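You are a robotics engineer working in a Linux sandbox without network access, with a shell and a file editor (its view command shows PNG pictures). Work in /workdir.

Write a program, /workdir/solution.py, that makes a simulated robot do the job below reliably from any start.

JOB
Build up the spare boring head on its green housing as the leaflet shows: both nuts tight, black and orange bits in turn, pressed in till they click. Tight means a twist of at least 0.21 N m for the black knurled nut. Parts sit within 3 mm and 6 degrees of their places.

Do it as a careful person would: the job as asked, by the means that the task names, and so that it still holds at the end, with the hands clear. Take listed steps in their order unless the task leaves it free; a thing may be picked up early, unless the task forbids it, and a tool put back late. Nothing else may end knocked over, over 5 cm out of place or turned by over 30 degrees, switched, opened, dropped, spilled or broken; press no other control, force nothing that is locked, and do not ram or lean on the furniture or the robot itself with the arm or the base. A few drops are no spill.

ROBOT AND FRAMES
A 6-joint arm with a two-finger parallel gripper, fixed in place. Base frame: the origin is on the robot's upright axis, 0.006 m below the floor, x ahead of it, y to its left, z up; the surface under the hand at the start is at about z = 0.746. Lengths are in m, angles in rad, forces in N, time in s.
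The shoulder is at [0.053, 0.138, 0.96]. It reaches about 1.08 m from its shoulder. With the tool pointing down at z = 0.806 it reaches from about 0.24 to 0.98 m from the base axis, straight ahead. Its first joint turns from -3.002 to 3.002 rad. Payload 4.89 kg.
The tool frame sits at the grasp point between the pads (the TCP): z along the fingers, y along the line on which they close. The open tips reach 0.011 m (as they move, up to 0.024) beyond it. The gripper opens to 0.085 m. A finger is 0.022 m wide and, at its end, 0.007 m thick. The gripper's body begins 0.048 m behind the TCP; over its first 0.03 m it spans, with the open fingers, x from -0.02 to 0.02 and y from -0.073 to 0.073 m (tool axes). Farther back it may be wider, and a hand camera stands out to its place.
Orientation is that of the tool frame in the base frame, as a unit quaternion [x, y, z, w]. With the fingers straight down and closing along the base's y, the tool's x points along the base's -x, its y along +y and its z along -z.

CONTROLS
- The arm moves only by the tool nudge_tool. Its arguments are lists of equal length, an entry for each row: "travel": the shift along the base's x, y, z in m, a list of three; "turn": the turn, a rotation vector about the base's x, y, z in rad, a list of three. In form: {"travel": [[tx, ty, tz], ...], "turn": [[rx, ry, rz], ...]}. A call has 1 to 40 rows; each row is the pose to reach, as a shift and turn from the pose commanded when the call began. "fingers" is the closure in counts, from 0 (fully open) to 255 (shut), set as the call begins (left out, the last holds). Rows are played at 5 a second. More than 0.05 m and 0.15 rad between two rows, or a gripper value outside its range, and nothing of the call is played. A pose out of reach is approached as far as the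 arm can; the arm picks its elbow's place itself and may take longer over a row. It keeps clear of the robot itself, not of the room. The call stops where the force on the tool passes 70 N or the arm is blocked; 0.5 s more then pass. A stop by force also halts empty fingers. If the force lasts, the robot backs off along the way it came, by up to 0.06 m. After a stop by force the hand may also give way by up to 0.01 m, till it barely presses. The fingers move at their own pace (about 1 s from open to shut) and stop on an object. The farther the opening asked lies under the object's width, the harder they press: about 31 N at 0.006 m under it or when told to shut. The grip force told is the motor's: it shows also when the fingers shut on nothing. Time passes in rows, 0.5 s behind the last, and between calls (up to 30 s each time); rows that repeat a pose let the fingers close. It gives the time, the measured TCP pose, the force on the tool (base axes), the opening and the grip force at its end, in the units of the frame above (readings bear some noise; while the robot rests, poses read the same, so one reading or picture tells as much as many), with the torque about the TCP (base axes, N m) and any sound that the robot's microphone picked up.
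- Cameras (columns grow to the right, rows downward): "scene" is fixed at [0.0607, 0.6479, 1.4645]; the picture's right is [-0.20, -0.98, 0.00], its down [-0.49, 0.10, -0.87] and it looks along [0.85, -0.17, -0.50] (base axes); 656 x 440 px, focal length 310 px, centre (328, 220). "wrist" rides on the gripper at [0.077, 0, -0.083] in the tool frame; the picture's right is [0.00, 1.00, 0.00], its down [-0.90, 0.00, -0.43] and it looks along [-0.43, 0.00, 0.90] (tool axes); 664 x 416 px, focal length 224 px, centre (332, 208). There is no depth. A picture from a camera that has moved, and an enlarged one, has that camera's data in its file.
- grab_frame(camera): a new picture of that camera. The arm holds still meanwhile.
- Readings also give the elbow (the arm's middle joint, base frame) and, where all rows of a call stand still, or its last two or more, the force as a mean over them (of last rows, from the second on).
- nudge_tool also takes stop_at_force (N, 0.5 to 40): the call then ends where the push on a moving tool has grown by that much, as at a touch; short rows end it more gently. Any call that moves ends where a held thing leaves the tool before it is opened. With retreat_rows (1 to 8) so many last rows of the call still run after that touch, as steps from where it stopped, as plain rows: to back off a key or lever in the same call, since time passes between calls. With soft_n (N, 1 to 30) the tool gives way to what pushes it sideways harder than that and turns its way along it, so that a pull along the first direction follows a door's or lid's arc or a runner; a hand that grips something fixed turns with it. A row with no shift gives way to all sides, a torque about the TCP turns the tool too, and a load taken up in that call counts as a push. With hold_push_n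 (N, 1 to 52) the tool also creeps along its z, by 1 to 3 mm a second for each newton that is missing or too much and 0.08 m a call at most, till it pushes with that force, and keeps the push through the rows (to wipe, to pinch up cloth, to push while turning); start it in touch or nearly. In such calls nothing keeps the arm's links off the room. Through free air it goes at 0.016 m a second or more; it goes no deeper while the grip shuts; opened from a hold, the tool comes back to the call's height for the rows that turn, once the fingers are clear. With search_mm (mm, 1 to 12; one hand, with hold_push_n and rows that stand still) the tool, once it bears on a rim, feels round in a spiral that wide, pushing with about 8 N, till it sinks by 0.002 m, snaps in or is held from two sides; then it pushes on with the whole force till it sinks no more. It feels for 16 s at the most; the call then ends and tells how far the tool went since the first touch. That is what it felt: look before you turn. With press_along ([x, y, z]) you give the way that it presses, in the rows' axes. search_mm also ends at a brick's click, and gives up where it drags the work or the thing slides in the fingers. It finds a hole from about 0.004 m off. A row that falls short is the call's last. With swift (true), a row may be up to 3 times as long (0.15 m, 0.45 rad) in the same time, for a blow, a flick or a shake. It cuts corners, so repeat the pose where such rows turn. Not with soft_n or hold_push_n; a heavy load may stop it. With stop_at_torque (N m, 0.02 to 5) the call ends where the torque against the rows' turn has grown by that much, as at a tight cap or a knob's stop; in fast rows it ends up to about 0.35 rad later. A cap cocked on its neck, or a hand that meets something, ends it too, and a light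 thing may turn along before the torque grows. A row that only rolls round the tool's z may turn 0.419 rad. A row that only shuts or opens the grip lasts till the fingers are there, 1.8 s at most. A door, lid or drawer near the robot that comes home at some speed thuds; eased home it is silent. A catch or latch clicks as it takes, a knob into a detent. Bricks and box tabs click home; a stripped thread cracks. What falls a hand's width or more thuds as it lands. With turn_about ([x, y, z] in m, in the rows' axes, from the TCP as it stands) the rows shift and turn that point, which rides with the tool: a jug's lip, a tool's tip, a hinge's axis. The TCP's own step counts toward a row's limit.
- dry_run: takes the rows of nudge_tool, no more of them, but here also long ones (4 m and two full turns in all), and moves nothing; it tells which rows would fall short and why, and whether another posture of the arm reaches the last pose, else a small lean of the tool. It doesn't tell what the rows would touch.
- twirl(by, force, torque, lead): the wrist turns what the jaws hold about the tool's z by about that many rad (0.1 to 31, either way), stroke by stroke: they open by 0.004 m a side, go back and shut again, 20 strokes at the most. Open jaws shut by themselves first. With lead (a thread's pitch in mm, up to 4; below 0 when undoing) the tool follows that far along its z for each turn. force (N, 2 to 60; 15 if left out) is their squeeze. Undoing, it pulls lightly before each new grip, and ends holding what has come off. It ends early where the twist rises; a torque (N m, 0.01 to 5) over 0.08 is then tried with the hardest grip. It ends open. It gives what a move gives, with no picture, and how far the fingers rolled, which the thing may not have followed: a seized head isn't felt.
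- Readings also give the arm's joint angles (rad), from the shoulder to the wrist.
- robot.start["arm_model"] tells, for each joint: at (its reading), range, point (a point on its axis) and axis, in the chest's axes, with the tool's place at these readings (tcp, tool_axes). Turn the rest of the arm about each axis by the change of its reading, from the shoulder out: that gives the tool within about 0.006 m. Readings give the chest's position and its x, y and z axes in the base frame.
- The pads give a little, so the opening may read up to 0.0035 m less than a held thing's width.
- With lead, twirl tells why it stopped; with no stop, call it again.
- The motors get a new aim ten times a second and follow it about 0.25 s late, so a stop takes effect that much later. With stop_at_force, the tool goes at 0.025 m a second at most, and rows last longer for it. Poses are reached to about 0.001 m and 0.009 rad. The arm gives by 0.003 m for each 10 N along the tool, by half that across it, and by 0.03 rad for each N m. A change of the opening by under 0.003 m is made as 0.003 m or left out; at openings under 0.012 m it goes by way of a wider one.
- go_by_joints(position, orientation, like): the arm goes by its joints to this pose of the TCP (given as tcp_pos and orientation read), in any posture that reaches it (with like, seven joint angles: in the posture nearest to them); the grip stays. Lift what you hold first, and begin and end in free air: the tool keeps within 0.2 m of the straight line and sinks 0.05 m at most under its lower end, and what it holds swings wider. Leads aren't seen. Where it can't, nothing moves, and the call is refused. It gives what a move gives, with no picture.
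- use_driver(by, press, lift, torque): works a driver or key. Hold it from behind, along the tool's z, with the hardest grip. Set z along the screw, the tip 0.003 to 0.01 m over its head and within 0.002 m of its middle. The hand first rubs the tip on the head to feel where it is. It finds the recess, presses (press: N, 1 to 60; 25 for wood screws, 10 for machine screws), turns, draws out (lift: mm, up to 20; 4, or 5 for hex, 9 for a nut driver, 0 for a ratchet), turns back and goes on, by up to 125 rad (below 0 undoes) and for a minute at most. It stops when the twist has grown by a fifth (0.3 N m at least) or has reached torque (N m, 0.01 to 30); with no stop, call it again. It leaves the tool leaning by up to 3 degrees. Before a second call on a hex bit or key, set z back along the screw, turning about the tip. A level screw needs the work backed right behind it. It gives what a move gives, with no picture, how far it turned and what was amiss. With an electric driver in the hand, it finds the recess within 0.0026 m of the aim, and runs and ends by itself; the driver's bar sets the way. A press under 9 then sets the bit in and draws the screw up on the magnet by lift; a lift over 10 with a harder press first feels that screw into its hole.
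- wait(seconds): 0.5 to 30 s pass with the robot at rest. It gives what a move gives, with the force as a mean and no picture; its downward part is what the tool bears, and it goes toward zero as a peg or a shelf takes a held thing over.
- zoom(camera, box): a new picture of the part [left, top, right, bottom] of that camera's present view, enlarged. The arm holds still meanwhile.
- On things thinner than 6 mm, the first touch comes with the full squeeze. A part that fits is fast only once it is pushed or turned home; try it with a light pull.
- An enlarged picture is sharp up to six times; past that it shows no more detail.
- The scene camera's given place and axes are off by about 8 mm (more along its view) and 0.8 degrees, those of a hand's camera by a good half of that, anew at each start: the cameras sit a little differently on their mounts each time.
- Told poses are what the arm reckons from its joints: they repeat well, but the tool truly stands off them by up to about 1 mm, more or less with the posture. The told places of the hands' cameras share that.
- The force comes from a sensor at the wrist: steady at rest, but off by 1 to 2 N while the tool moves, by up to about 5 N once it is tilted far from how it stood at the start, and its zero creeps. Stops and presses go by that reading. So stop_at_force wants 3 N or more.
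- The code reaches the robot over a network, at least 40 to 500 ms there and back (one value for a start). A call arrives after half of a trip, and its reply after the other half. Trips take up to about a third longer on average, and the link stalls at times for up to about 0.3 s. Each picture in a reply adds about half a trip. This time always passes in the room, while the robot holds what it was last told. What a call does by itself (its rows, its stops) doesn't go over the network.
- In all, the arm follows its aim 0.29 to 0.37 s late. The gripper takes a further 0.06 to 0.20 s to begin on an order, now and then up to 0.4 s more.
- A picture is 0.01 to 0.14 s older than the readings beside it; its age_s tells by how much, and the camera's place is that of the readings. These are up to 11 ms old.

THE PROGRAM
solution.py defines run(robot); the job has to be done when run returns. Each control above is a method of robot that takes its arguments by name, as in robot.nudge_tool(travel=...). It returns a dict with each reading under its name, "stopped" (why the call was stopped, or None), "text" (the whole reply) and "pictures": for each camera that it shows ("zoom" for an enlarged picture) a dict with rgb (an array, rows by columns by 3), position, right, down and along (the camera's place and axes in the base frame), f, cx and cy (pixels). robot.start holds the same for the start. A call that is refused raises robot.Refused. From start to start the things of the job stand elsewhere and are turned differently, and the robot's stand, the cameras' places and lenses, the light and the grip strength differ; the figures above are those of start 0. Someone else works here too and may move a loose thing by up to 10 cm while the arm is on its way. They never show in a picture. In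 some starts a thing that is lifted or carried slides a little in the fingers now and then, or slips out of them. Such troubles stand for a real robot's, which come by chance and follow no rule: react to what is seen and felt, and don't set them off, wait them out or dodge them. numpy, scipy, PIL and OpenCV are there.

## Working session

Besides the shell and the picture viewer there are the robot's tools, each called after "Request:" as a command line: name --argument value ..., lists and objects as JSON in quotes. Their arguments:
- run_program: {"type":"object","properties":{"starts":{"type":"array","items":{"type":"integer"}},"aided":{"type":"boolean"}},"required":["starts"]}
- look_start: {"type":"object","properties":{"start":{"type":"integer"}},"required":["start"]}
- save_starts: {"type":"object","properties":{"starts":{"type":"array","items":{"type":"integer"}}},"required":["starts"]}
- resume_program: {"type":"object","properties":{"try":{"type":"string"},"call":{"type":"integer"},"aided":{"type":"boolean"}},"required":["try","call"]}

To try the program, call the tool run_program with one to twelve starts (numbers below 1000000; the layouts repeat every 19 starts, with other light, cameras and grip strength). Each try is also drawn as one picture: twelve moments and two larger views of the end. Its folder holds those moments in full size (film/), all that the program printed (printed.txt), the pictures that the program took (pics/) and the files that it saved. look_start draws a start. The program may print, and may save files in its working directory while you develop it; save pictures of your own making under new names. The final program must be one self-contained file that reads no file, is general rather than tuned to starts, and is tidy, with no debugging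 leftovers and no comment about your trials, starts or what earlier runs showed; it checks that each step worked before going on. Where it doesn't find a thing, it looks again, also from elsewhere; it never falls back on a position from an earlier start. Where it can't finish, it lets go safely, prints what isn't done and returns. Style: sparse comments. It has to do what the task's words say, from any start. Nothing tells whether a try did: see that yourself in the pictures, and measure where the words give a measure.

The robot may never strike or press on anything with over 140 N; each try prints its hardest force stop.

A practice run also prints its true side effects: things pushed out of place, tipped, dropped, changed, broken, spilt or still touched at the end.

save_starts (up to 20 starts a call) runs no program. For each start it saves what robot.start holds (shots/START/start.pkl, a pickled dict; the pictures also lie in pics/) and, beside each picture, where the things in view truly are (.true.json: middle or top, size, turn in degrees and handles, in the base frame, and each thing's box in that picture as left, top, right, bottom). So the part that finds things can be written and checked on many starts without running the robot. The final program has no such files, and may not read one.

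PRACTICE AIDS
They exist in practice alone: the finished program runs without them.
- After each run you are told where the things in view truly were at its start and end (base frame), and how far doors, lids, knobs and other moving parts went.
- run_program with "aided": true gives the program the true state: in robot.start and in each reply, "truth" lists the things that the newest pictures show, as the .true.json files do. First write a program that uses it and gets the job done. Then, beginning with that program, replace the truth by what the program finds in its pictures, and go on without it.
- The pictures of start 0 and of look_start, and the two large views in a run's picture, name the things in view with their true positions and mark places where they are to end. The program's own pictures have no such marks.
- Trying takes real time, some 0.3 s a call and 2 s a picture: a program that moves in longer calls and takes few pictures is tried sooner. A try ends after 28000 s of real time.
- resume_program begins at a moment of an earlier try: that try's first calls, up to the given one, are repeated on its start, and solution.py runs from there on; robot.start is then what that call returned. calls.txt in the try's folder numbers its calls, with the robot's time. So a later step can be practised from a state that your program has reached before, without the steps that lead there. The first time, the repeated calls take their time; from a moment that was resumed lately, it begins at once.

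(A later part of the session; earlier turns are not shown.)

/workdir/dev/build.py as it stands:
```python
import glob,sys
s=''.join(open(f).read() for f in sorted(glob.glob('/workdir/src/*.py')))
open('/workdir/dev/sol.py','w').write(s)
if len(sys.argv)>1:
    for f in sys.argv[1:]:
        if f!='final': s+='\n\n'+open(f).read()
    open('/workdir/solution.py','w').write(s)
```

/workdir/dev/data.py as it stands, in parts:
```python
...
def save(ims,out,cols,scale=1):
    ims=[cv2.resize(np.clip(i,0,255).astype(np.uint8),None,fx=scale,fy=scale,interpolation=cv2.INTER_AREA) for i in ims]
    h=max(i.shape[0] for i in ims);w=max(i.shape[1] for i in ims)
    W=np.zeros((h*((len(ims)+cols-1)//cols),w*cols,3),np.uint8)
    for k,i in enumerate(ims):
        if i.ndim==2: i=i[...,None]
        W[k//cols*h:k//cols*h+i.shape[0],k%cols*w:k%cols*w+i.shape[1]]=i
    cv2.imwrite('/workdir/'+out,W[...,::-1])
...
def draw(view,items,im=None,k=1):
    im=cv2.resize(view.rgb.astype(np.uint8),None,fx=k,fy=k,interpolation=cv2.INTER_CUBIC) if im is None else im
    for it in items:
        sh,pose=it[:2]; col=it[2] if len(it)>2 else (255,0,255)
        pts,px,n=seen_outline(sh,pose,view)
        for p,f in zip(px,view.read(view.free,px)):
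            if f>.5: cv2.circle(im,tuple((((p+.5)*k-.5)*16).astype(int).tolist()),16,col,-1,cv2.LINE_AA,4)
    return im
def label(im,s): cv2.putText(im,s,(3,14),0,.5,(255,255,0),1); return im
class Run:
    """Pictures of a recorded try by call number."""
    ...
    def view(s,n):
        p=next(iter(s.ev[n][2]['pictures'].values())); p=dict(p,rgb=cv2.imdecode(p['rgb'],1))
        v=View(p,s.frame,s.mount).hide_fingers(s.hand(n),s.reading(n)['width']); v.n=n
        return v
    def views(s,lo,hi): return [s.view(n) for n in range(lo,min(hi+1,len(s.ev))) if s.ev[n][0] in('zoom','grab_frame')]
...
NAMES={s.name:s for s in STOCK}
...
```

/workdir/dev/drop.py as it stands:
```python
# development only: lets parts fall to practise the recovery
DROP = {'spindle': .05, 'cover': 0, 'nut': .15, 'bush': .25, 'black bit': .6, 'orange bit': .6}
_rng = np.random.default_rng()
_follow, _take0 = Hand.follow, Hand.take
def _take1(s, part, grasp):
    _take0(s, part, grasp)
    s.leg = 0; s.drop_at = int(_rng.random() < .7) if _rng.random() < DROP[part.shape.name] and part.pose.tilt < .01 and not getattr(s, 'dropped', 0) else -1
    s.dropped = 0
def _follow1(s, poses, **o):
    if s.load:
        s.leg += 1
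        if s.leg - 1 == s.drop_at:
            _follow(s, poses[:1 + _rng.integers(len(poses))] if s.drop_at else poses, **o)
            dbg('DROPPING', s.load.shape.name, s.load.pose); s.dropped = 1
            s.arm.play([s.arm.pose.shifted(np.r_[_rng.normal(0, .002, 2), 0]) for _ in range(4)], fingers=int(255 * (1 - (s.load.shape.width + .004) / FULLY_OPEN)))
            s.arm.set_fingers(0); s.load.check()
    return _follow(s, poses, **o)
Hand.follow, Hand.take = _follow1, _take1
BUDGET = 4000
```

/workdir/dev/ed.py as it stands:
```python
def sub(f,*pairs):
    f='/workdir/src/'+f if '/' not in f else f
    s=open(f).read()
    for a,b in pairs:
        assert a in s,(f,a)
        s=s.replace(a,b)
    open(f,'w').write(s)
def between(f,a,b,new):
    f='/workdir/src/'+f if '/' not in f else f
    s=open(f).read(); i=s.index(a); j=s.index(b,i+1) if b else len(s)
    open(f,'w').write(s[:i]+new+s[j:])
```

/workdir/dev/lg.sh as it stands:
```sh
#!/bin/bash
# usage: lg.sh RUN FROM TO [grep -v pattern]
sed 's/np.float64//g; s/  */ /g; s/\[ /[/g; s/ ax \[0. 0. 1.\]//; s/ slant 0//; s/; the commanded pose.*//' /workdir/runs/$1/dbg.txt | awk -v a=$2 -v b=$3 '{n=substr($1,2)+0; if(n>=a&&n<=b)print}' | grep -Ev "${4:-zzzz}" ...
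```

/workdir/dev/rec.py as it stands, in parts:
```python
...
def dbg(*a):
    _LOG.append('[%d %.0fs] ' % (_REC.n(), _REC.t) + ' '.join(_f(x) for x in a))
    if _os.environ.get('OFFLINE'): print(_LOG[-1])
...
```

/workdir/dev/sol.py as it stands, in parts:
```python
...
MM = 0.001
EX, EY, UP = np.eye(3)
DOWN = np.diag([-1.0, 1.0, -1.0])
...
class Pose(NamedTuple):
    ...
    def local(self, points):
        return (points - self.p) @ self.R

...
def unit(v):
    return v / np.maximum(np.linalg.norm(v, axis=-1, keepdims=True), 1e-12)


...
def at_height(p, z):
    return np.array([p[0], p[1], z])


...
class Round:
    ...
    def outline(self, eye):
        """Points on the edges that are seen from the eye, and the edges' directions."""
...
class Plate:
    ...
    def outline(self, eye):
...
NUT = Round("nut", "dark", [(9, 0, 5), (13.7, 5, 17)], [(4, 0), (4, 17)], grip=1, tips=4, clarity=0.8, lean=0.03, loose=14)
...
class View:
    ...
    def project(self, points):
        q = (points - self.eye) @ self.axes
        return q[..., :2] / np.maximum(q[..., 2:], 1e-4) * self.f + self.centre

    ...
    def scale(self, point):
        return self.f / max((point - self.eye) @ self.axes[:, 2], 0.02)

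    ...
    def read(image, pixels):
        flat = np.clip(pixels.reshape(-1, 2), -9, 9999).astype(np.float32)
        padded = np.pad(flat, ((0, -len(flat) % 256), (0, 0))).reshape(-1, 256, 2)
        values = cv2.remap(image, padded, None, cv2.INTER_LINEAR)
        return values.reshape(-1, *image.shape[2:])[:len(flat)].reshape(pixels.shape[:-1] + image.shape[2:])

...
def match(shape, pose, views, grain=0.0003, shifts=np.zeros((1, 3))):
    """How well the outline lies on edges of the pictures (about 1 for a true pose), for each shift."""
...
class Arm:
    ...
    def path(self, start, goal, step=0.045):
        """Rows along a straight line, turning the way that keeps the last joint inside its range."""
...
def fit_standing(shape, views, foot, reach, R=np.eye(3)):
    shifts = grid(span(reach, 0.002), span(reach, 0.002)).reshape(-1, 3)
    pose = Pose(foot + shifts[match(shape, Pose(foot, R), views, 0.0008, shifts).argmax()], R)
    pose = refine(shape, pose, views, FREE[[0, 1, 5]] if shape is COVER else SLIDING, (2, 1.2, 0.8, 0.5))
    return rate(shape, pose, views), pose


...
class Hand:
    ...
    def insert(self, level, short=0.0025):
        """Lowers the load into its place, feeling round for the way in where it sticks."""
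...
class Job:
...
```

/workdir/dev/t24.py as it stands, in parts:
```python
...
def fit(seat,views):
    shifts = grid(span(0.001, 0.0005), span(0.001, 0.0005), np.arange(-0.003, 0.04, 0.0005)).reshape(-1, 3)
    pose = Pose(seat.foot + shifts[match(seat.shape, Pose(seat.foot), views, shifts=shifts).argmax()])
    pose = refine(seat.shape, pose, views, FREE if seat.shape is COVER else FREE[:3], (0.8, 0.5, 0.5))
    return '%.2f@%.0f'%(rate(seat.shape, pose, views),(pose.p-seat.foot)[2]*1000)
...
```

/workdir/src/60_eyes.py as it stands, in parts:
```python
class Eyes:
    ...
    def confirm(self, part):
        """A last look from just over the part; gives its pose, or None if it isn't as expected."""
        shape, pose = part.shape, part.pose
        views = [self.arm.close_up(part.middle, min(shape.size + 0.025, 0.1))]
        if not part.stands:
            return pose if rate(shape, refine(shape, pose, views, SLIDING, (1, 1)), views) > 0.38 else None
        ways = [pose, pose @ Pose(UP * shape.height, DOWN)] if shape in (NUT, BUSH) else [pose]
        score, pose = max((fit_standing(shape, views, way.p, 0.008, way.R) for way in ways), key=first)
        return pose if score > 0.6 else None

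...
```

```bash
cd /workdir && cat > dev/t30.py <<'EOF'
import sys; sys.path.insert(0,'/workdir/dev')
from data import *
r=Run('runs/020_start110')
foot=np.array([15.8,85.8,0])*MM
up=Pose(foot); dn=up@Pose(UP*NUT.height,DOWN)
ims=[]
for v in [r.view(n) for n in (394,399,409)]+r.views(375,389):
    c=v.project(foot+NUT.middle).astype(int); h=int(.03*v.scale(foot))
    crop=lambda im: cv2.resize(im[max(c[1]-h,0)*2:(c[1]+h)*2,max(c[0]-h,0)*2:(c[0]+h)*2],(260,260))
    ims+=[label(crop(draw(v,[],k=2)),str(v.n))]
    for p in (up,dn):
        s,q=fit_standing(NUT,[v],p.p,.008,p.R); ims.append(label(crop(draw(v,[(NUT,q)],k=2)),'%.2f'%s))
save(ims,'a.png',6)
EOF
python3 dev/t30.py
```

```text
(no output)
```

View /workdir/a.png

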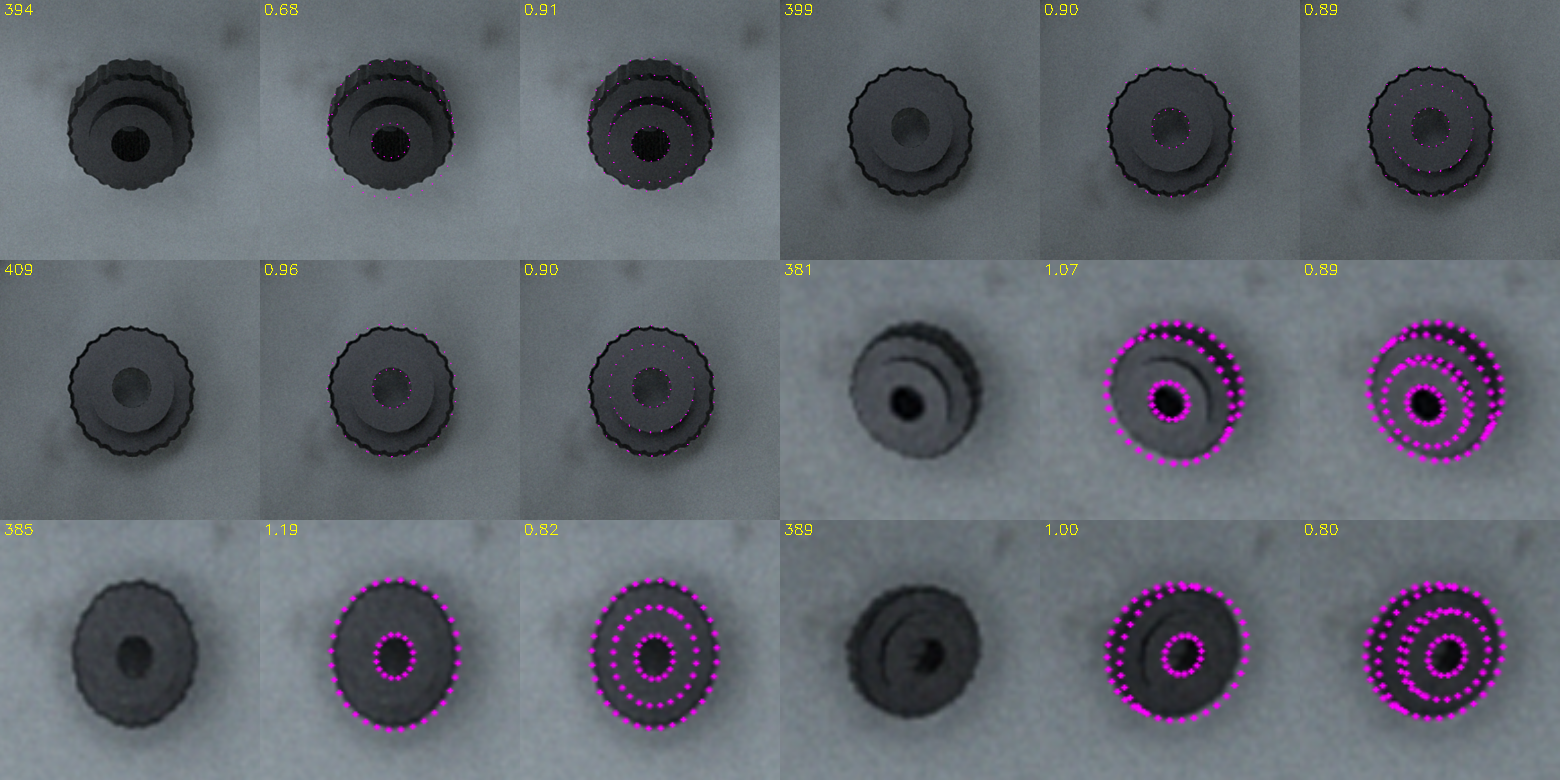

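```bash
cd /workdir && cat > dev/t31.py <<'EOF'
import sys,re,os; sys.path.insert(0,'/workdir/dev')
from data import *
out=[]
for d in sorted(glob.glob('runs/01[5-9]_*')+glob.glob('runs/02*_*')):
    if not os.path.exists(d+'/events.pkl'): continue
    r=Run(d); name=None; k=0
    for line in open(d+'/dbg.txt'):
        m=re.match(r'\[\s*(\d+).*> pick (\w+)',line)
        if m: name=m[2]
        m=re.match(r'\[\s*(\d+).*confirm \(\[([^\]]*)\]',line)
        if m and name in('nut','bush'):
            sh=NAMES[name]; p=np.array(m[2].split(),float)*MM
            if min(abs(p[2]),abs(p[2]-sh.height))>1e-4: continue
            k+=1
            if k>25: break
            v=r.view(int(m[1])); up=Pose(at_height(p,0)); res=[]
            for q in (up,up@Pose(UP*sh.height,DOWN)):
                s,q=fit_standing(sh,[v],q.p,.008,q.R); res+=[s,len(sh.outline(q.local(v.eye))[0])]
            out.append((name,d[5:],v.n,np.degrees(np.arccos(unit(v.eye-p)[2])),*res))
pickle.dump(out,open('dev/flips.pkl','wb'))
for name in('nut','bush'):
    rows=sorted([o for o in out if o[0]==name],key=lambda o:o[6]/o[4])
    print(name,len(rows))
    for o in rows[:2]+[o for o in rows if o[6]/o[4]>.56 ][:45]: print('  %s %s %d ang %.0f up %.2f/%d dn %.2f/%d'%o,'ratio %.2f'%(o[6]/o[4]))
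EOF
time python3 dev/t31.py
```

```text
nut 82
  nut 016_start100 274 ang 22 up 1.02/68 dn 0.34/107 ratio 0.33
  nut 020_start112 276 ang 26 up 0.91/69 dn 0.32/108 ratio 0.35
  nut 020_start110 409 ang 4 up 0.96/53 dn 0.90/86 ratio 0.95
  nut 020_start110 479 ang 4 up 0.93/53 dn 0.88/86 ratio 0.95
  nut 020_start110 489 ang 4 up 0.95/53 dn 0.90/86 ratio 0.95
  nut 020_start110 519 ang 4 up 0.96/53 dn 0.91/86 ratio 0.95
  nut 020_start110 439 ang 4 up 0.94/53 dn 0.90/86 ratio 0.95
  nut 020_start110 529 ang 4 up 0.95/53 dn 0.90/86 ratio 0.95
  nut 020_start110 449 ang 4 up 0.89/53 dn 0.86/86 ratio 0.97
  nut 020_start110 399 ang 4 up 0.90/53 dn 0.89/88 ratio 0.99
  nut 020_start110 559 ang 4 up 0.89/54 dn 0.89/87 ratio 1.00
  nut 020_start110 484 ang 23 up 0.71/68 dn 0.88/106 ratio 1.24
  nut 020_start110 524 ang 24 up 0.66/68 dn 0.86/108 ratio 1.30
  nut 020_start110 494 ang 23 up 0.67/68 dn 0.87/106 ratio 1.30
  nut 020_start110 414 ang 23 up 0.68/68 dn 0.90/106 ratio 1.32
  nut 020_start110 444 ang 23 up 0.67/68 dn 0.89/106 ratio 1.33
  nut 020_start110 454 ang 24 up 0.68/68 dn 0.91/106 ratio 1.33
  nut 020_start110 534 ang 24 up 0.69/68 dn 0.92/106 ratio 1.34
  nut 020_start113 456 ang 54 up 0.58/81 dn 0.78/111 ratio 1.34
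  nut 020_start110 394 ang 24 up 0.68/68 dn 0.91/105 ratio 1.34
  nut 020_start110 404 ang 23 up 0.65/68 dn 0.89/106 ratio 1.37
  nut 020_start110 554 ang 24 up 0.64/68 dn 0.88/107 ratio 1.38
  nut 020_start110 514 ang 23 up 0.63/68 dn 0.88/105 ratio 1.40
  nut 020_start110 474 ang 24 up 0.58/68 dn 0.90/107 ratio 1.56
  nut 020_start110 434 ang 24 up 0.56/68 dn 0.92/107 ratio 1.65
  nut 020_start113 451 ang 25 up 0.42/68 dn 0.83/107 ratio 2.00
bush 164
  bush 016_start106 753 ang 21 up 1.08/84 dn 0.32/130 ratio 0.29
  bush 018_start0 268 ang 45 up 0.93/101 dn 0.33/127 ratio 0.35
  bush 015_start4 568 ang 2 up 0.86/60 dn 1.01/92 ratio 1.18
  bush 015_start15 797 ang 24 up 0.81/84 dn 1.01/128 ratio 1.24
  bush 015_start15 792 ang 24 up 0.81/84 dn 1.01/130 ratio 1.25
  bush 015_start9 783 ang 4 up 0.84/60 dn 1.05/98 ratio 1.25
  bush 015_start9 738 ang 4 up 0.83/60 dn 1.05/97 ratio 1.26
  bush 015_start1 621 ang 3 up 0.83/60 dn 1.08/92 ratio 1.31
  bush 015_start3 554 ang 4 up 0.72/60 dn 0.99/96 ratio 1.37
  bush 015_start1 895 ang 3 up 0.73/60 dn 1.02/92 ratio 1.39
  bush 016_start105 483 ang 26 up 0.73/85 dn 1.02/120 ratio 1.41
  bush 016_start100 673 ang 24 up 0.70/84 dn 0.99/126 ratio 1.42
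  bush 019_start102 558 ang 24 up 0.71/84 dn 1.02/126 ratio 1.44
  bush 015_start1 890 ang 24 up 0.72/84 dn 1.03/124 ratio 1.44
  bush 015_start15 691 ang 3 up 0.72/60 dn 1.04/92 ratio 1.45
  bush 015_start9 778 ang 25 up 0.69/85 dn 1.01/124 ratio 1.46
  bush 015_start1 726 ang 24 up 0.68/84 dn 1.00/124 ratio 1.46
  bush 016_start106 616 ang 24 up 0.68/82 dn 1.00/130 ratio 1.46
  bush 015_start1 616 ang 25 up 0.69/84 dn 1.01/122 ratio 1.47
  bush 015_start9 733 ang 25 up 0.68/86 dn 1.01/123 ratio 1.49
  bush 015_start3 548 ang 24 up 0.63/83 dn 1.00/125 ratio 1.57
  bush 015_start15 686 ang 24 up 0.64/84 dn 1.01/126 ratio 1.60
  bush 015_start4 563 ang 25 up 0.51/84 dn 0.95/123 ratio 1.88
  bush 016_start105 488 ang 53 up 0.38/101 dn 0.86/127 ratio 2.25
  bush 015_start1 731 ang 52 up 0.36/100 dn 0.83/126 ratio 2.28
  bush 016_start106 621 ang 51 up 0.38/101 dn 0.87/127 ratio 2.30
  bush 019_start102 563 ang 53 up 0.31/101 dn 0.85/127 ratio 2.69
  bush 015_start15 826 ang 51 up 0.32/100 dn 0.87/127 ratio 2.75
  bush 016_start100 678 ang 52 up 0.31/101 dn 0.88/127 ratio 2.85
  bush 015_start4 597 ang 52 up 0.29/101 dn 0.88/127 ratio 3.06
real	0m19.841s
user	0m16.729s
sys	0m0.675s
```

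```bash
cd /workdir && python3 - <<'EOF'
import sys; sys.path.insert(0,'dev')
from ed import sub
sub('src/60_eyes.py',("""        score, pose = max((fit_standing(shape, views, way.p, 0.008, way.R) for way in ways), key=first)
""","""        fits = [fit_standing(shape, views, way.p, 0.008, way.R) for way in ways]
        # An upturned part shows the edges of an upright one and more, so a near tie goes to it
        score, pose = max(fits, key=lambda fit: fit[0] * (1.33 if fit[1].tilt > 1 else 1))
"""))
s=open('dev/drop.py').read()
s=s.replace("DROP = {'spindle': .05, 'cover': 0, 'nut': .15, 'bush': .25, 'black bit': .6, 'orange bit': .6}","DROP = {'spindle': .35, 'cover': .6, 'nut': 1, 'bush': .25, 'black bit': .6, 'orange bit': .6}")
s+="""
_init0 = Job.__init__
def _init1(s, robot):
    _init0(s, robot); s.steps = s.steps[:3]
Job.__init__ = _init1
"""
open('dev/drop2.py','w').write(s)
EOF
python3 dev/build.py dev/rec.py dev/trace.py dev/drop2.py; for n in 016_start100 016_start105 016_start106 019_start102 019_start104 020_start111 020_start113; do echo == $n; bash dev/lg.sh $n 0 99999 | awk '/ take |leave_edge/{last=$0} /left the tool/{print last; print; f=4} /SLID/{print last; print} f>0 && /recover|inspect|> pick/{print; f--; if ($0 ~ /> pick/) f=0}' | cut -c1-140; done
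```

```text
== 016_start100
[283 389s] take 0.47 [-153.3 97.7 0. ] ([-153.3 97.7 27.8] yaw 140) clear 9.9 w 0.0276 grip [0.1 -0. 28. ] lean 0
[285 392s] STOPPED stopped in row 3: the held thing left the tool
[286 393s] > recover MISHAP the nut isn't properly in the fingers ([-153.5 97.9 111.1] yaw 140) 0.0
[301 412s] > pick nut ([-153.4 98.4 0. ])
[357 663s] take 0.41 [-55.8 166.8 0. ] ([-55.8 166.8 27.8] yaw 120) clear 18.0 w 0.0272 grip [-0.3 -0. 28. ] lean 0
[360 668s] STOPPED stopped in row 5: the held thing left the tool
[361 669s] > recover MISHAP the nut isn't properly in the fingers ([41.3 69.8 136. ] yaw 120) 0.0
[388 719s] inspect nut [0.0393 0.0551 0.0135] 0.81 ([48.2 59.4 13.8] ax [-0.909 -0.416 -0.034]) {'nut': 1}
[388 719s] > pick nut ([48.2 59.4 13.8] ax [-0.909 -0.416 -0.034])
[626 1245s] take 0.52 [43.1 140.5 0. ] ([43.1 140.5 30.6] yaw 160) clear 18.0 w 0.0292 grip [-0.5 -0. 30.1] lean 0
[629 1250s] STOPPED stopped in row 5: the held thing left the tool
[630 1251s] > recover MISHAP the bush isn't properly in the fingers ([33.8 10.5 137.8] yaw 164) 0.0
[666 1308s] > pick bush ([35.6 119.3 0. ])
[849 1602s] take 0.92 [209.9 -116.3 5. ] ([209.9 -116.3 54.3] yaw 90) clear 7.6 w 0.016 grip [0. 0. 48.9] lean 0
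[855 1610s] likeness 0.20 0.47 881 SLID [0. -0. 2.4] 0.0
== 016_start105
[460 857s] take 0.51 [261.3 -52.5 0. ] ([261.3 -52.5 30.6] yaw 170) clear 16.8 w 0.0296 grip [0.4 -0. 31.1] lean 0
[462 859s] STOPPED stopped in row 4: the held thing left the tool
[463 860s] > recover MISHAP the bush isn't properly in the fingers ([260.7 -52.7 138.7] yaw 170) 0.0
[478 876s] > pick bush ([270.7 20.9 0. ])
[598 1034s] take 0.56 [216.1 150.9 0. ] ([216.1 150.9 30.6] yaw 150) clear 10.1 w 0.0296 grip [0.1 -0. 31. ] lean 0
[600 1036s] STOPPED stopped in row 3: the held thing left the tool
[601 1038s] > recover MISHAP the bush isn't properly in the fingers ([216. 150.4 113.7] yaw 150) 0.0
[616 1054s] > pick bush ([215.2 147.5 0. ])
== 016_start106
[178 202s] take 0.96 [-376.1 -177.9 0. ] ([-376.1 -177.9 69.3] yaw 70) clear 18.0 w 0.0158 grip [0.3 0. 69.4] lean 0
[180 204s] STOPPED stopped in row 3: the held thing left the tool
[181 206s] > recover MISHAP the spindle isn't properly in the fingers ([-375.8 -177.9 152.5] yaw 70) 0.0
[207 255s] inspect spindle [-0.3992 -0.1091 0.014 ] 1.09 ([-390.5 -137.1 20.2] ax [-0.297 0.938 -0.179]) {'spindle': 1}
[207 255s] > pick spindle ([-390.5 -137.1 20.2] ax [-0.297 0.938 -0.179])
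[593 1127s] take 0.52 [293.3 -1.1 0. ] ([293.3 -1.1 30.6] yaw 130) clear 16.3 w 0.029 grip [0. 0. 30.7] lean 0
[595 1130s] STOPPED stopped in row 4: the held thing left the tool
[596 1131s] > recover MISHAP the bush isn't properly in the fingers ([293.3 -1.3 122.6] yaw 130) 0.0
[611 1147s] > pick bush ([324.5 38. 0. ])
[835 1474s] take 1.04 [209.7 -116.6 5. ] ([209.7 -116.6 54.3] yaw 100) clear 7.6 w 0.0155 grip [-0.4 -0. 49.5] lean 0
[837 1477s] STOPPED stopped in row 3: the held thing left the tool
[838 1478s] > recover MISHAP the black bit isn't properly in the fingers ([210. -116.7 132.4] yaw 100) 0.0
[853 1493s] > pick black bit ([209.8 -116.5 5. ])
== 019_start102
[179 204s] take 1.08 [-97.9 84.7 0. ] ([-97.9 84.7 69.3] yaw 30) clear 18.0 w 0.0155 grip [0.1 0. 69.9] lean 0
[181 205s] STOPPED stopped in row 3: the held thing left the tool
[182 207s] > recover MISHAP the spindle isn't properly in the fingers ([-97.4 84.4 152.1] yaw 30) 0.0
[209 259s] inspect spindle [-0.1312 0.074 0.0141] 1.06 ([-102.3 73. 19.9] ax [-0.984 0.014 -0.177]) {'spindle': 1}
[209 259s] > pick spindle ([-281.8 -50. 0. ])
[535 1013s] take 0.56 [179.8 -167.8 0. ] ([179.8 -167.8 30.6] yaw 110) clear 7.9 w 0.0288 grip [-0.4 0. 30.3] lean 0
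[537 1015s] STOPPED stopped in row 3: the held thing left the tool
[538 1016s] > recover MISHAP the bush isn't properly in the fingers ([180.2 -168.1 114. ] yaw 110) 0.0
[553 1032s] > pick bush ([241. -176.4 0. ])
[572 1056s] take 0.32 [241.4 -176.6 18. ] ([238.3 -184.9 26.5] yaw 70 slant 45) clear 11.5 w 0.0295 grip [-0.9 0. 12.3] lean 135
[579 1067s] likeness 0.62 0.73 858 SLID [-0.4 -0. -0.4] 0.0
[712 1243s] take 0.55 [155.1 -72.1 0. ] ([155.1 -72.1 30.6] yaw -0) clear 6.6 w 0.0295 grip [0.7 0. 30.4] lean 0
[718 1249s] likeness 0.09 0.78 765 SLID [-0. 0. 5.7] 0.0
== 019_start104
[190 254s] take 1.07 [-361. -62.8 0. ] ([-361. -62.8 69.3] yaw -150) clear 18.0 w 0.0149 grip [-0.5 0. 69. ] lean 0
[192 257s] STOPPED stopped in row 4: the held thing left the tool
[190 254s] take 1.07 [-361. -62.8 0. ] ([-361. -62.8 69.3] yaw -150) clear 18.0 w 0.0149 grip [-0.5 0. 69. ] lean 0
[193 257s] STOPPED stopped in row 1: the held thing left the tool
[193 257s] > recover MISHAP the spindle isn't properly in the fingers ([-360.7 -62.5 161. ] yaw -150) 0.0
[208 274s] > pick spindle ([-361.9 -60.6 0. ])
[529 1015s] take 0.51 [183.5 -167.8 0. ] ([183.5 -167.8 30.6] yaw 110) clear 8.0 w 0.0291 grip [-0.4 0. 31.1] lean 0
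[535 1022s] likeness 0.07 0.62 780 SLID [-0. -0. 4.2] 0.0
[759 1330s] take 0.91 [210.1 -67.6 5. ] ([210.1 -67.6 54.3] yaw 120) clear 7.6 w 0.0159 grip [0.9 0. 49.5] lean 0
[761 1332s] STOPPED stopped in row 5: the held thing left the tool
[762 1334s] > recover MISHAP the black bit isn't properly in the fingers ([210.1 -67.3 170. ] yaw 120) 0.0
[777 1348s] > pick black bit ([209.7 -68.9 5. ])
== 020_start111
[480 870s] take 0.51 [323.4 -60.3 0. ] ([323.4 -60.3 30.6] yaw 140) clear 18.0 w 0.0292 grip [0.1 -0. 30.3] lean 0
[482 871s] STOPPED stopped in row 1: the held thing left the tool
[483 872s] > recover MISHAP the bush isn't properly in the fingers ([256.9 -15.7 116.3] yaw 140) 0.0
[498 886s] > pick bush ([326.6 -98.5 0. ])
[744 1199s] take 0.93 [210.4 76.2 5. ] ([210.4 76.2 54.3] yaw 130) clear 7.6 w 0.0156 grip [0.6 -0. 49.2] lean 0
[751 1206s] likeness 0.60 0.78 924 SLID [0. -0. 1.5] 0.0
[783 1241s] take 1.02 [210.1 -20. 5. ] ([210.1 -20. 54.3] yaw 130) clear 7.6 w 0.0156 grip [0.3 -0. 49.1] lean 0
[785 1243s] STOPPED stopped in row 5: the held thing left the tool
[786 1244s] > recover MISHAP the black bit isn't properly in the fingers ([209.7 -20.6 163.7] yaw 130) 0.0
[801 1257s] > pick black bit ([210.7 -19.8 5. ])
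== 020_start113
[210 277s] take 0.93 [-316. 99.5 0. ] ([-316. 99.5 69.3] yaw 50) clear 18.0 w 0.0148 grip [-0.5 -0. 69. ] lean 0
[213 283s] STOPPED stopped in row 10: the held thing left the tool
[214 284s] > recover MISHAP the spindle isn't properly in the fingers ([-72.8 3.1 161.7] yaw 31) 0.0
[249 345s] inspect spindle [-0.0968 0.0936 0.0162] 1.02 ([-112.4 69.3 19.8] ax [0.545 0.821 -0.17 ]) {'spindle': 1}
[249 345s] > pick spindle ([-112.4 69.3 19.8] ax [0.545 0.821 -0.17 ])
[428 777s] take 0.41 [-310.3 9.8 0. ] ([-310.3 9.8 27.8] yaw 130) clear 18.0 w 0.0277 grip [0.3 0. 28.2] lean 0
[430 780s] STOPPED stopped in row 4: the held thing left the tool
[431 781s] > recover MISHAP the nut isn't properly in the fingers ([-310.1 9.8 136.2] yaw 130) 0.0
[446 799s] > pick nut ([-288.8 78.1 0. ])
```

Request:
run_program --starts '[15,2,7,11,13,17]' --aided true

```text
start 15: the program ran to its end; ended at 1255 s after 764 calls; force stops 0; side effects: none; picture: runs/021_start15/film.png
truly, at the start (base frame, m): geared spindle middle [0.538, 0.657, 0.779], turned 178.0 degrees; geared spindle middle [0.665, 0.535, 0.767], turned -147.0 degrees; geared spindle middle [0.827, 0.404, 0.779], turned 172.0 degrees; geared spindle middle [0.783, 0.298, 0.779], turned -164.0 degrees; geared spindle middle [0.778, 0.458, 0.779], turned -174.0 degrees; head cover middle [0.563, 0.364, 0.765], turned -86.0 degrees; bronze bush middle [0.708, 0.056, 0.753], turned -15.0 degrees; bronze bush middle [0.548, 0.036, 0.753], turned 151.0 degrees; bronze bush middle [0.851, 0.24, 0.753], turned 142.0 degrees; bronze bush middle [0.633, 0.352, 0.753], turned -148.0 degrees; bronze bush middle [0.786, 0.243, 0.753], turned 51.0 degrees; black knurled nut middle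 [0.57, 0.74, 0.752], turned 122.0 degrees; black knurled nut middle [0.833, 0.486, 0.752], turned -156.0 degrees; black boring bit middle [0.593, 0.156, 0.786], turned -86.0 degrees; orange boring bit middle [0.737, 0.167, 0.786], turned -86.0 degrees; black boring bit middle [0.641, 0.16, 0.786], turned -86.0 degrees
truly, at the end (base frame, m): geared spindle middle [0.696, 0.342, 0.799], turned 132.0 degrees; geared spindle middle [0.689, 0.437, 0.799], turned -127.0 degrees; geared spindle middle [0.691, 0.406, 0.799], turned 177.0 degrees; geared spindle middle [0.698, 0.31, 0.799], turned -163.0 degrees; geared spindle middle [0.693, 0.374, 0.799], turned 178.0 degrees; head cover middle [0.693, 0.375, 0.801], turned -86.0 degrees; bronze bush middle [0.708, 0.056, 0.753], turned -15.0 degrees; bronze bush middle [0.548, 0.036, 0.753], turned 151.0 degrees; bronze bush middle [0.851, 0.24, 0.753], turned 142.0 degrees; bronze bush middle [0.633, 0.352, 0.753], turned -148.0 degrees; bronze bush middle [0.79, 0.238, 0.753], turned 54.0 degrees; black knurled nut middle [0.685, 0.486, 0.814], turned -17.0 degrees; black knurled nut middle [0.702, 0.262, 0.814], turned 178.0 degrees; black boring bit middle [0.593, 0.156, 0.786], turned -86.0 degrees; orange boring bit middle [0.737, 0.167, 0.786], turned -86.0 degrees; black boring bit middle [0.641, 0.16, 0.786], turned -86.0 degrees
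Trying again: the spindle isn't properly in the fingers.
Trying again: the spindle isn't properly in the fingers.
Trying again: the cover isn't properly in the fingers.
Trying again: the nut isn't properly in the fingers.
Trying again: the nut isn't properly in the fingers.
Trying again: the nut isn't properly in the fingers.
The boring head is built up.
/workdir/runs/021_start15 calls 764 time 1254.6 cpu 143

start 2: the program ran to its end; ended at 1748 s after 1053 calls; force stops 0; side effects: none; picture: runs/021_start2/film.png
truly, at the start (base frame, m): geared spindle middle [0.806, 0.336, 0.784], turned -139.0 degrees; geared spindle middle [0.864, 0.67, 0.784], turned 103.0 degrees; geared spindle middle [0.878, 0.58, 0.784], turned 146.0 degrees; geared spindle middle [0.641, 0.374, 0.784], turned -122.0 degrees; geared spindle middle [0.806, 0.464, 0.784], turned 135.0 degrees; head cover middle [0.568, 0.327, 0.77], turned -92.0 degrees; bronze bush middle [0.601, 0.062, 0.758], turned -102.0 degrees; bronze bush middle [0.788, 0.199, 0.758], turned 147.0 degrees; bronze bush middle [0.745, -0.008, 0.758], turned -155.0 degrees; bronze bush middle [0.52, 0.037, 0.758], turned 163.0 degrees; bronze bush middle [0.823, 0.025, 0.758], turned -78.0 degrees; black knurled nut middle [0.749, 0.654, 0.757], turned -36.0 degrees; black boring bit middle [0.575, 0.116, 0.791], turned -92.0 degrees; orange boring bit middle [0.719, 0.112, 0.791], turned -92.0 degrees; black boring bit middle [0.623, 0.115, 0.791], turned -92.0 degrees; orange boring bit middle [0.767, 0.11, 0.791], turned -92.0 degrees
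truly, at the end (base frame, m): geared spindle middle [0.697, 0.29, 0.804], turned 172.0 degrees; geared spindle middle [0.7, 0.387, 0.804], turned 5.0 degrees; geared spindle middle [0.699, 0.354, 0.804], turned -134.0 degrees; geared spindle middle [0.696, 0.259, 0.804], turned -112.0 degrees; geared spindle middle [0.698, 0.323, 0.804], turned 125.0 degrees; head cover middle [0.698, 0.322, 0.806], turned -92.0 degrees; bronze bush middle [0.601, 0.062, 0.758], turned -102.0 degrees; bronze bush middle [0.788, 0.199, 0.758], turned 147.0 degrees; bronze bush middle [0.745, -0.008, 0.758], turned -155.0 degrees; bronze bush middle [0.52, 0.037, 0.758], turned 163.0 degrees; bronze bush middle [0.823, 0.025, 0.758], turned -78.0 degrees; black knurled nut middle [0.694, 0.211, 0.819], turned 65.0 degrees; black knurled nut middle [0.702, 0.434, 0.819], turned -124.0 degrees; black boring bit middle [0.575, 0.116, 0.791], turned -92.0 degrees; orange boring bit middle [0.719, 0.112, 0.791], turned -92.0 degrees; black boring bit middle [0.623, 0.115, 0.791], turned -92.0 degrees
Trying again: the spindle isn't properly in the fingers.
Trying again: the nut isn't properly in the fingers.
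Trying again: the nut isn't properly in the fingers.
Trying again: the nut isn't properly in the fingers.
Trying again: the nut isn't properly in the fingers.
Trying again: the nut isn't properly in the fingers.
Trying again: the nut isn't properly in the fingers.
Trying again: the nut isn't properly in the fingers.
Trying again: the nut isn't properly in the fingers.
The boring head is built up.
/workdir/runs/021_start2 calls 1053 time 1748.2 cpu 63

start 7: the program ran to its end; ended at 1398 s after 851 calls; force stops 0; side effects: none; picture: runs/021_start7/film.png
truly, at the start (base frame, m): geared spindle middle [0.627, 0.621, 0.781], turned -106.0 degrees; geared spindle middle [0.765, 0.322, 0.781], turned -179.0 degrees; geared spindle middle [0.607, 0.413, 0.781], turned 161.0 degrees; geared spindle middle [0.518, 0.665, 0.781], turned -76.0 degrees; geared spindle middle [0.757, 0.434, 0.781], turned -30.0 degrees; head cover middle [0.54, 0.341, 0.767], turned -91.0 degrees; bronze bush middle [0.569, 0.044, 0.756], turned -40.0 degrees; bronze bush middle [0.743, 0.21, 0.756], turned -111.0 degrees; bronze bush middle [0.498, 0.162, 0.756], turned 35.0 degrees; bronze bush middle [0.488, 0.089, 0.756], turned -169.0 degrees; bronze bush middle [0.594, 0.185, 0.756], turned -6.0 degrees; black knurled nut middle [0.627, 0.699, 0.755], turned -22.0 degrees; black knurled nut middle [0.479, 0.385, 0.755], turned -115.0 degrees; black boring bit middle [0.549, 0.131, 0.788], turned -91.0 degrees; orange boring bit middle [0.693, 0.127, 0.788], turned -91.0 degrees; black boring bit middle [0.597, 0.13, 0.788], turned -91.0 degrees
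truly, at the end (base frame, m): geared spindle middle [0.672, 0.402, 0.801], turned -126.0 degrees; geared spindle middle [0.669, 0.306, 0.801], turned 134.0 degrees; geared spindle middle [0.669, 0.274, 0.801], turned 142.0 degrees; geared spindle middle [0.67, 0.338, 0.801], turned -110.0 degrees; geared spindle middle [0.671, 0.37, 0.801], turned -1.0 degrees; head cover middle [0.67, 0.338, 0.803], turned -92.0 degrees; bronze bush middle [0.569, 0.044, 0.756], turned -40.0 degrees; bronze bush middle [0.743, 0.21, 0.756], turned -111.0 degrees; bronze bush middle [0.498, 0.162, 0.756], turned 35.0 degrees; bronze bush middle [0.488, 0.089, 0.756], turned -169.0 degrees; bronze bush middle [0.594, 0.185, 0.756], turned -6.0 degrees; black knurled nut middle [0.667, 0.226, 0.817], turned 46.0 degrees; black knurled nut middle [0.673, 0.45, 0.817], turned -55.0 degrees; black boring bit middle [0.549, 0.131, 0.788], turned -91.0 degrees; orange boring bit middle [0.693, 0.127, 0.788], turned -91.0 degrees; black boring bit middle [0.597, 0.13, 0.788], turned -91.0 degrees
Trying again: the spindle isn't properly in the fingers.
Trying again: the cover isn't properly in the fingers.
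Trying again: the nut isn't properly in the fingers.
Trying again: the nut isn't properly in the fingers.
Trying again: the nut isn't properly in the fingers.
Trying again: the nut isn't properly in the fingers.
Trying again: the nut isn't properly in the fingers.
Trying again: the nut isn't properly in the fingers.
The boring head is built up.
/workdir/runs/021_start7 calls 851 time 1398.0 cpu 56

start 11: the program ran to its end; ended at 1094 s after 699 calls; force stops 0; side effects: none; picture: runs/021_start11/film.png
truly, at the start (base frame, m): geared spindle middle [0.604, 0.335, 0.778], turned -28.0 degrees; geared spindle middle [0.588, 0.159, 0.778], turned 22.0 degrees; geared spindle middle [0.471, 0.633, 0.778], turned -159.0 degrees; geared spindle middle [0.521, 0.546, 0.778], turned -166.0 degrees; geared spindle middle [0.798, 0.171, 0.778], turned -162.0 degrees; head cover middle [0.521, 0.258, 0.764], turned -90.0 degrees; bronze bush middle [0.651, -0.035, 0.752], turned -68.0 degrees; bronze bush middle [0.588, 0.244, 0.752], turned -164.0 degrees; bronze bush middle [0.911, 0.002, 0.752], turned 19.0 degrees; bronze bush middle [0.806, 0.076, 0.752], turned -116.0 degrees; bronze bush middle [0.536, -0.008, 0.752], turned -66.0 degrees; black knurled nut middle [0.726, 0.629, 0.752], turned 154.0 degrees; black boring bit middle [0.535, 0.048, 0.785], turned -90.0 degrees; orange boring bit middle [0.679, 0.048, 0.785], turned -90.0 degrees; black boring bit middle [0.583, 0.048, 0.785], turned -90.0 degrees; orange boring bit middle [0.727, 0.048, 0.785], turned -90.0 degrees
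truly, at the end (base frame, m): geared spindle middle [0.651, 0.322, 0.798], turned -81.0 degrees; geared spindle middle [0.651, 0.194, 0.798], turned 27.0 degrees; geared spindle middle [0.651, 0.258, 0.798], turned 161.0 degrees; geared spindle middle [0.651, 0.226, 0.798], turned 113.0 degrees; geared spindle middle [0.651, 0.29, 0.798], turned -118.0 degrees; head cover middle [0.65, 0.259, 0.8], turned -90.0 degrees; bronze bush middle [0.651, -0.035, 0.752], turned -68.0 degrees; bronze bush middle [0.588, 0.244, 0.752], turned -164.0 degrees; bronze bush middle [0.911, 0.002, 0.752], turned 19.0 degrees; bronze bush middle [0.806, 0.076, 0.752], turned -116.0 degrees; bronze bush middle [0.536, -0.008, 0.752], turned -66.0 degrees; black knurled nut middle [0.65, 0.37, 0.814], turned 0.0 degrees; black knurled nut middle [0.651, 0.146, 0.814], turned 118.0 degrees; black boring bit middle [0.535, 0.048, 0.785], turned -90.0 degrees; orange boring bit middle [0.679, 0.048, 0.785], turned -90.0 degrees; black boring bit middle [0.583, 0.048, 0.785], turned -90.0 degrees
Trying again: the spindle isn't properly in the fingers.
Trying again: the cover isn't properly in the fingers.
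Trying again: the nut isn't properly in the fingers.
Trying again: the nut isn't properly in the fingers.
Trying again: the nut isn't properly in the fingers.
Trying again: the nut isn't properly in the fingers.
The boring head is built up.
/workdir/runs/021_start11 calls 699 time 1093.6 cpu 69

start 13: the program ran to its end; ended at 100 s after 92 calls; force stops 0; side effects: head spindle is still touched; picture: runs/021_start13/film.png
truly, at the start (base frame, m): geared spindle middle [0.48, 0.552, 0.777], turned -33.0 degrees; geared spindle middle [0.366, 0.338, 0.777], turned -102.0 degrees; geared spindle middle [0.55, 0.572, 0.777], turned -103.0 degrees; geared spindle middle [0.444, 0.631, 0.777], turned -177.0 degrees; geared spindle middle [0.633, 0.572, 0.777], turned -28.0 degrees; head cover middle [0.433, 0.255, 0.763], turned -92.0 degrees; bronze bush middle [0.646, 0.17, 0.752], turned -80.0 degrees; bronze bush middle [0.708, -0.04, 0.752], turned 71.0 degrees; bronze bush middle [0.661, 0.093, 0.752], turned -108.0 degrees; bronze bush middle [0.658, 0.232, 0.752], turned 38.0 degrees; bronze bush middle [0.426, -0.03, 0.752], turned -93.0 degrees; black knurled nut middle [0.386, 0.452, 0.751], turned -158.0 degrees; black knurled nut middle [0.698, 0.339, 0.751], turned 104.0 degrees; black boring bit middle [0.441, 0.045, 0.784], turned -92.0 degrees; orange boring bit middle [0.585, 0.041, 0.784], turned -92.0 degrees; black boring bit middle [0.489, 0.043, 0.784], turned -92.0 degrees
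truly, at the end (base frame, m): geared spindle middle [0.48, 0.552, 0.777], turned -33.0 degrees; geared spindle middle [0.366, 0.338, 0.777], turned -103.0 degrees; geared spindle middle [0.55, 0.572, 0.777], turned -103.0 degrees; geared spindle middle [0.444, 0.631, 0.777], turned -177.0 degrees; geared spindle middle [0.633, 0.572, 0.777], turned -28.0 degrees; head cover middle [0.433, 0.255, 0.763], turned -92.0 degrees; bronze bush middle [0.646, 0.17, 0.752], turned -80.0 degrees; bronze bush middle [0.708, -0.04, 0.752], turned 71.0 degrees; bronze bush middle [0.661, 0.093, 0.752], turned -108.0 degrees; bronze bush middle [0.658, 0.232, 0.752], turned 38.0 degrees; bronze bush middle [0.426, -0.03, 0.752], turned -93.0 degrees; black knurled nut middle [0.386, 0.452, 0.751], turned -158.0 degrees; black knurled nut middle [0.698, 0.339, 0.751], turned 104.0 degrees; black boring bit middle [0.441, 0.045, 0.784], turned -92.0 degrees; orange boring bit middle [0.585, 0.041, 0.784], turned -92.0 degrees; black boring bit middle [0.489, 0.043, 0.784], turned -92.0 degrees
Traceback (most recent call last):
  File "solution.py", line 1755, in run
    _run(_REC)
    ~~~~^^^^^^
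  File "solution.py", line 1688, in run
    job.build()
    ~~~~~~~~~^^
  File "solution.py", line 1462, in build
    self.fill(seats)
    ~~~~~~~~~^^^^^^^
  File "solution.py", line 1476, in fill
    self.install(seat)
    ~~~~~~~~~~~~^^^^^^
  File "solution.py", line 1517, in install
    self.fetch(seat)
    ~~~~~~~~~~^^^^^^
  File "solution.py", line 1539, in fetch
    self.pick(part)
    ~~~~~~~~~^^^^^^
  File "solution.py", line 1768, in g
    r = f(self, *a, **k)
  File "solution.py", line 1583, in pick
    return self.hand.take(part, seen @ before.inverse() @ grasp)
           ~~~~~~~~~~~~~~^^^^^^^^^^^^^^^^^^^^^^^^^^^^^^^^^^^^^^^
  File "solution.py", line 1819, in _take1
    _take0(s, part, grasp)
    ~~~~~~^^^^^^^^^^^^^^^^
  File "solution.py", line 1768, in g
    r = f(self, *a, **k)
  File "solution.py", line 1145, in take
    self.leave_edge()
    ~~~~~~~~~~~~~~~^^
  File "solution.py", line 1768, in g
    r = f(self, *a, **k)
  File "solution.py", line 1157, in leave_edge
    self.follow(arm.path(arm.pose, low, 0.03))
    ~~~~~~~~~~~^^^^^^^^^^^^^^^^^^^^^^^^^^^^^^^
  File "solution.py", line 1824, in _follow1
    s.leg += 1
    ^^^^^
AttributeError: 'Hand' object has no attribute 'leg'

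/workdir/runs/021_start13 calls 92 time 99.5 cpu 11

start 17: the program ran to its end; ended at 114 s after 92 calls; force stops 0; side effects: head spindle is still touched; picture: runs/021_start17/film.png
truly, at the start (base frame, m): geared spindle middle [0.542, 0.714, 0.781], turned 109.0 degrees; geared spindle middle [0.415, 0.455, 0.781], turned 121.0 degrees; geared spindle middle [0.645, 0.465, 0.781], turned -50.0 degrees; geared spindle middle [0.502, 0.604, 0.781], turned 45.0 degrees; geared spindle middle [0.621, 0.635, 0.781], turned 62.0 degrees; head cover middle [0.482, 0.306, 0.767], turned -90.0 degrees; bronze bush middle [0.663, 0.022, 0.756], turned 162.0 degrees; bronze bush middle [0.68, 0.246, 0.756], turned -161.0 degrees; bronze bush middle [0.712, 0.149, 0.756], turned -47.0 degrees; bronze bush middle [0.662, -0.042, 0.756], turned 41.0 degrees; bronze bush middle [0.737, 0.357, 0.756], turned -142.0 degrees; black knurled nut middle [0.545, 0.462, 0.755], turned -40.0 degrees; black knurled nut middle [0.756, 0.581, 0.755], turned 43.0 degrees; black boring bit middle [0.495, 0.096, 0.788], turned -90.0 degrees; orange boring bit middle [0.639, 0.096, 0.788], turned -90.0 degrees; black boring bit middle [0.543, 0.096, 0.788], turned -90.0 degrees
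truly, at the end (base frame, m): geared spindle middle [0.542, 0.714, 0.781], turned 109.0 degrees; geared spindle middle [0.415, 0.455, 0.781], turned 121.0 degrees; geared spindle middle [0.645, 0.465, 0.781], turned -50.0 degrees; geared spindle middle [0.502, 0.604, 0.781], turned 45.0 degrees; geared spindle middle [0.621, 0.635, 0.781], turned 62.0 degrees; head cover middle [0.482, 0.306, 0.767], turned -90.0 degrees; bronze bush middle [0.712, 0.149, 0.756], turned -47.0 degrees; black knurled nut middle [0.545, 0.462, 0.755], turned -40.0 degrees; black knurled nut middle [0.756, 0.581, 0.755], turned 43.0 degrees; black boring bit middle [0.495, 0.096, 0.788], turned -90.0 degrees; black boring bit middle [0.543, 0.096, 0.788], turned -90.0 degrees; red coupler middle [0.466, 0.794, 0.754], turned -90.0 degrees; red air hose middle [0.606, 0.79, 0.751]; yellow coupler middle [0.466, 0.848, 0.754], turned -90.0 degrees; yellow air hose middle [0.606, 0.844, 0.751]
Traceback (most recent call last):
  File "solution.py", line 1755, in run
    _run(_REC)
    ~~~~^^^^^^
  File "solution.py", line 1688, in run
    job.build()
    ~~~~~~~~~^^
  File "solution.py", line 1462, in build
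    self.fill(seats)
    ~~~~~~~~~^^^^^^^
  File "solution.py", line 1476, in fill
    self.install(seat)
    ~~~~~~~~~~~~^^^^^^
  File "solution.py", line 1517, in install
    self.fetch(seat)
    ~~~~~~~~~~^^^^^^
  File "solution.py", line 1539, in fetch
    self.pick(part)
    ~~~~~~~~~^^^^^^
  File "solution.py", line 1768, in g
    r = f(self, *a, **k)
  File "solution.py", line 1583, in pick
    return self.hand.take(part, seen @ before.inverse() @ grasp)
           ~~~~~~~~~~~~~~^^^^^^^^^^^^^^^^^^^^^^^^^^^^^^^^^^^^^^^
  File "solution.py", line 1819, in _take1
    _take0(s, part, grasp)
    ~~~~~~^^^^^^^^^^^^^^^^
  File "solution.py", line 1768, in g
    r = f(self, *a, **k)
  File "solution.py", line 1145, in take
    self.leave_edge()
    ~~~~~~~~~~~~~~~^^
  File "solution.py", line 1768, in g
    r = f(self, *a, **k)
  File "solution.py", line 1157, in leave_edge
    self.follow(arm.path(arm.pose, low, 0.03))
    ~~~~~~~~~~~^^^^^^^^^^^^^^^^^^^^^^^^^^^^^^^
  File "solution.py", line 1824, in _follow1
    s.leg += 1
    ^^^^^
AttributeError: 'Hand' object has no attribute 'leg'

/workdir/runs/021_start17 calls 92 time 112.7 cpu 12
```

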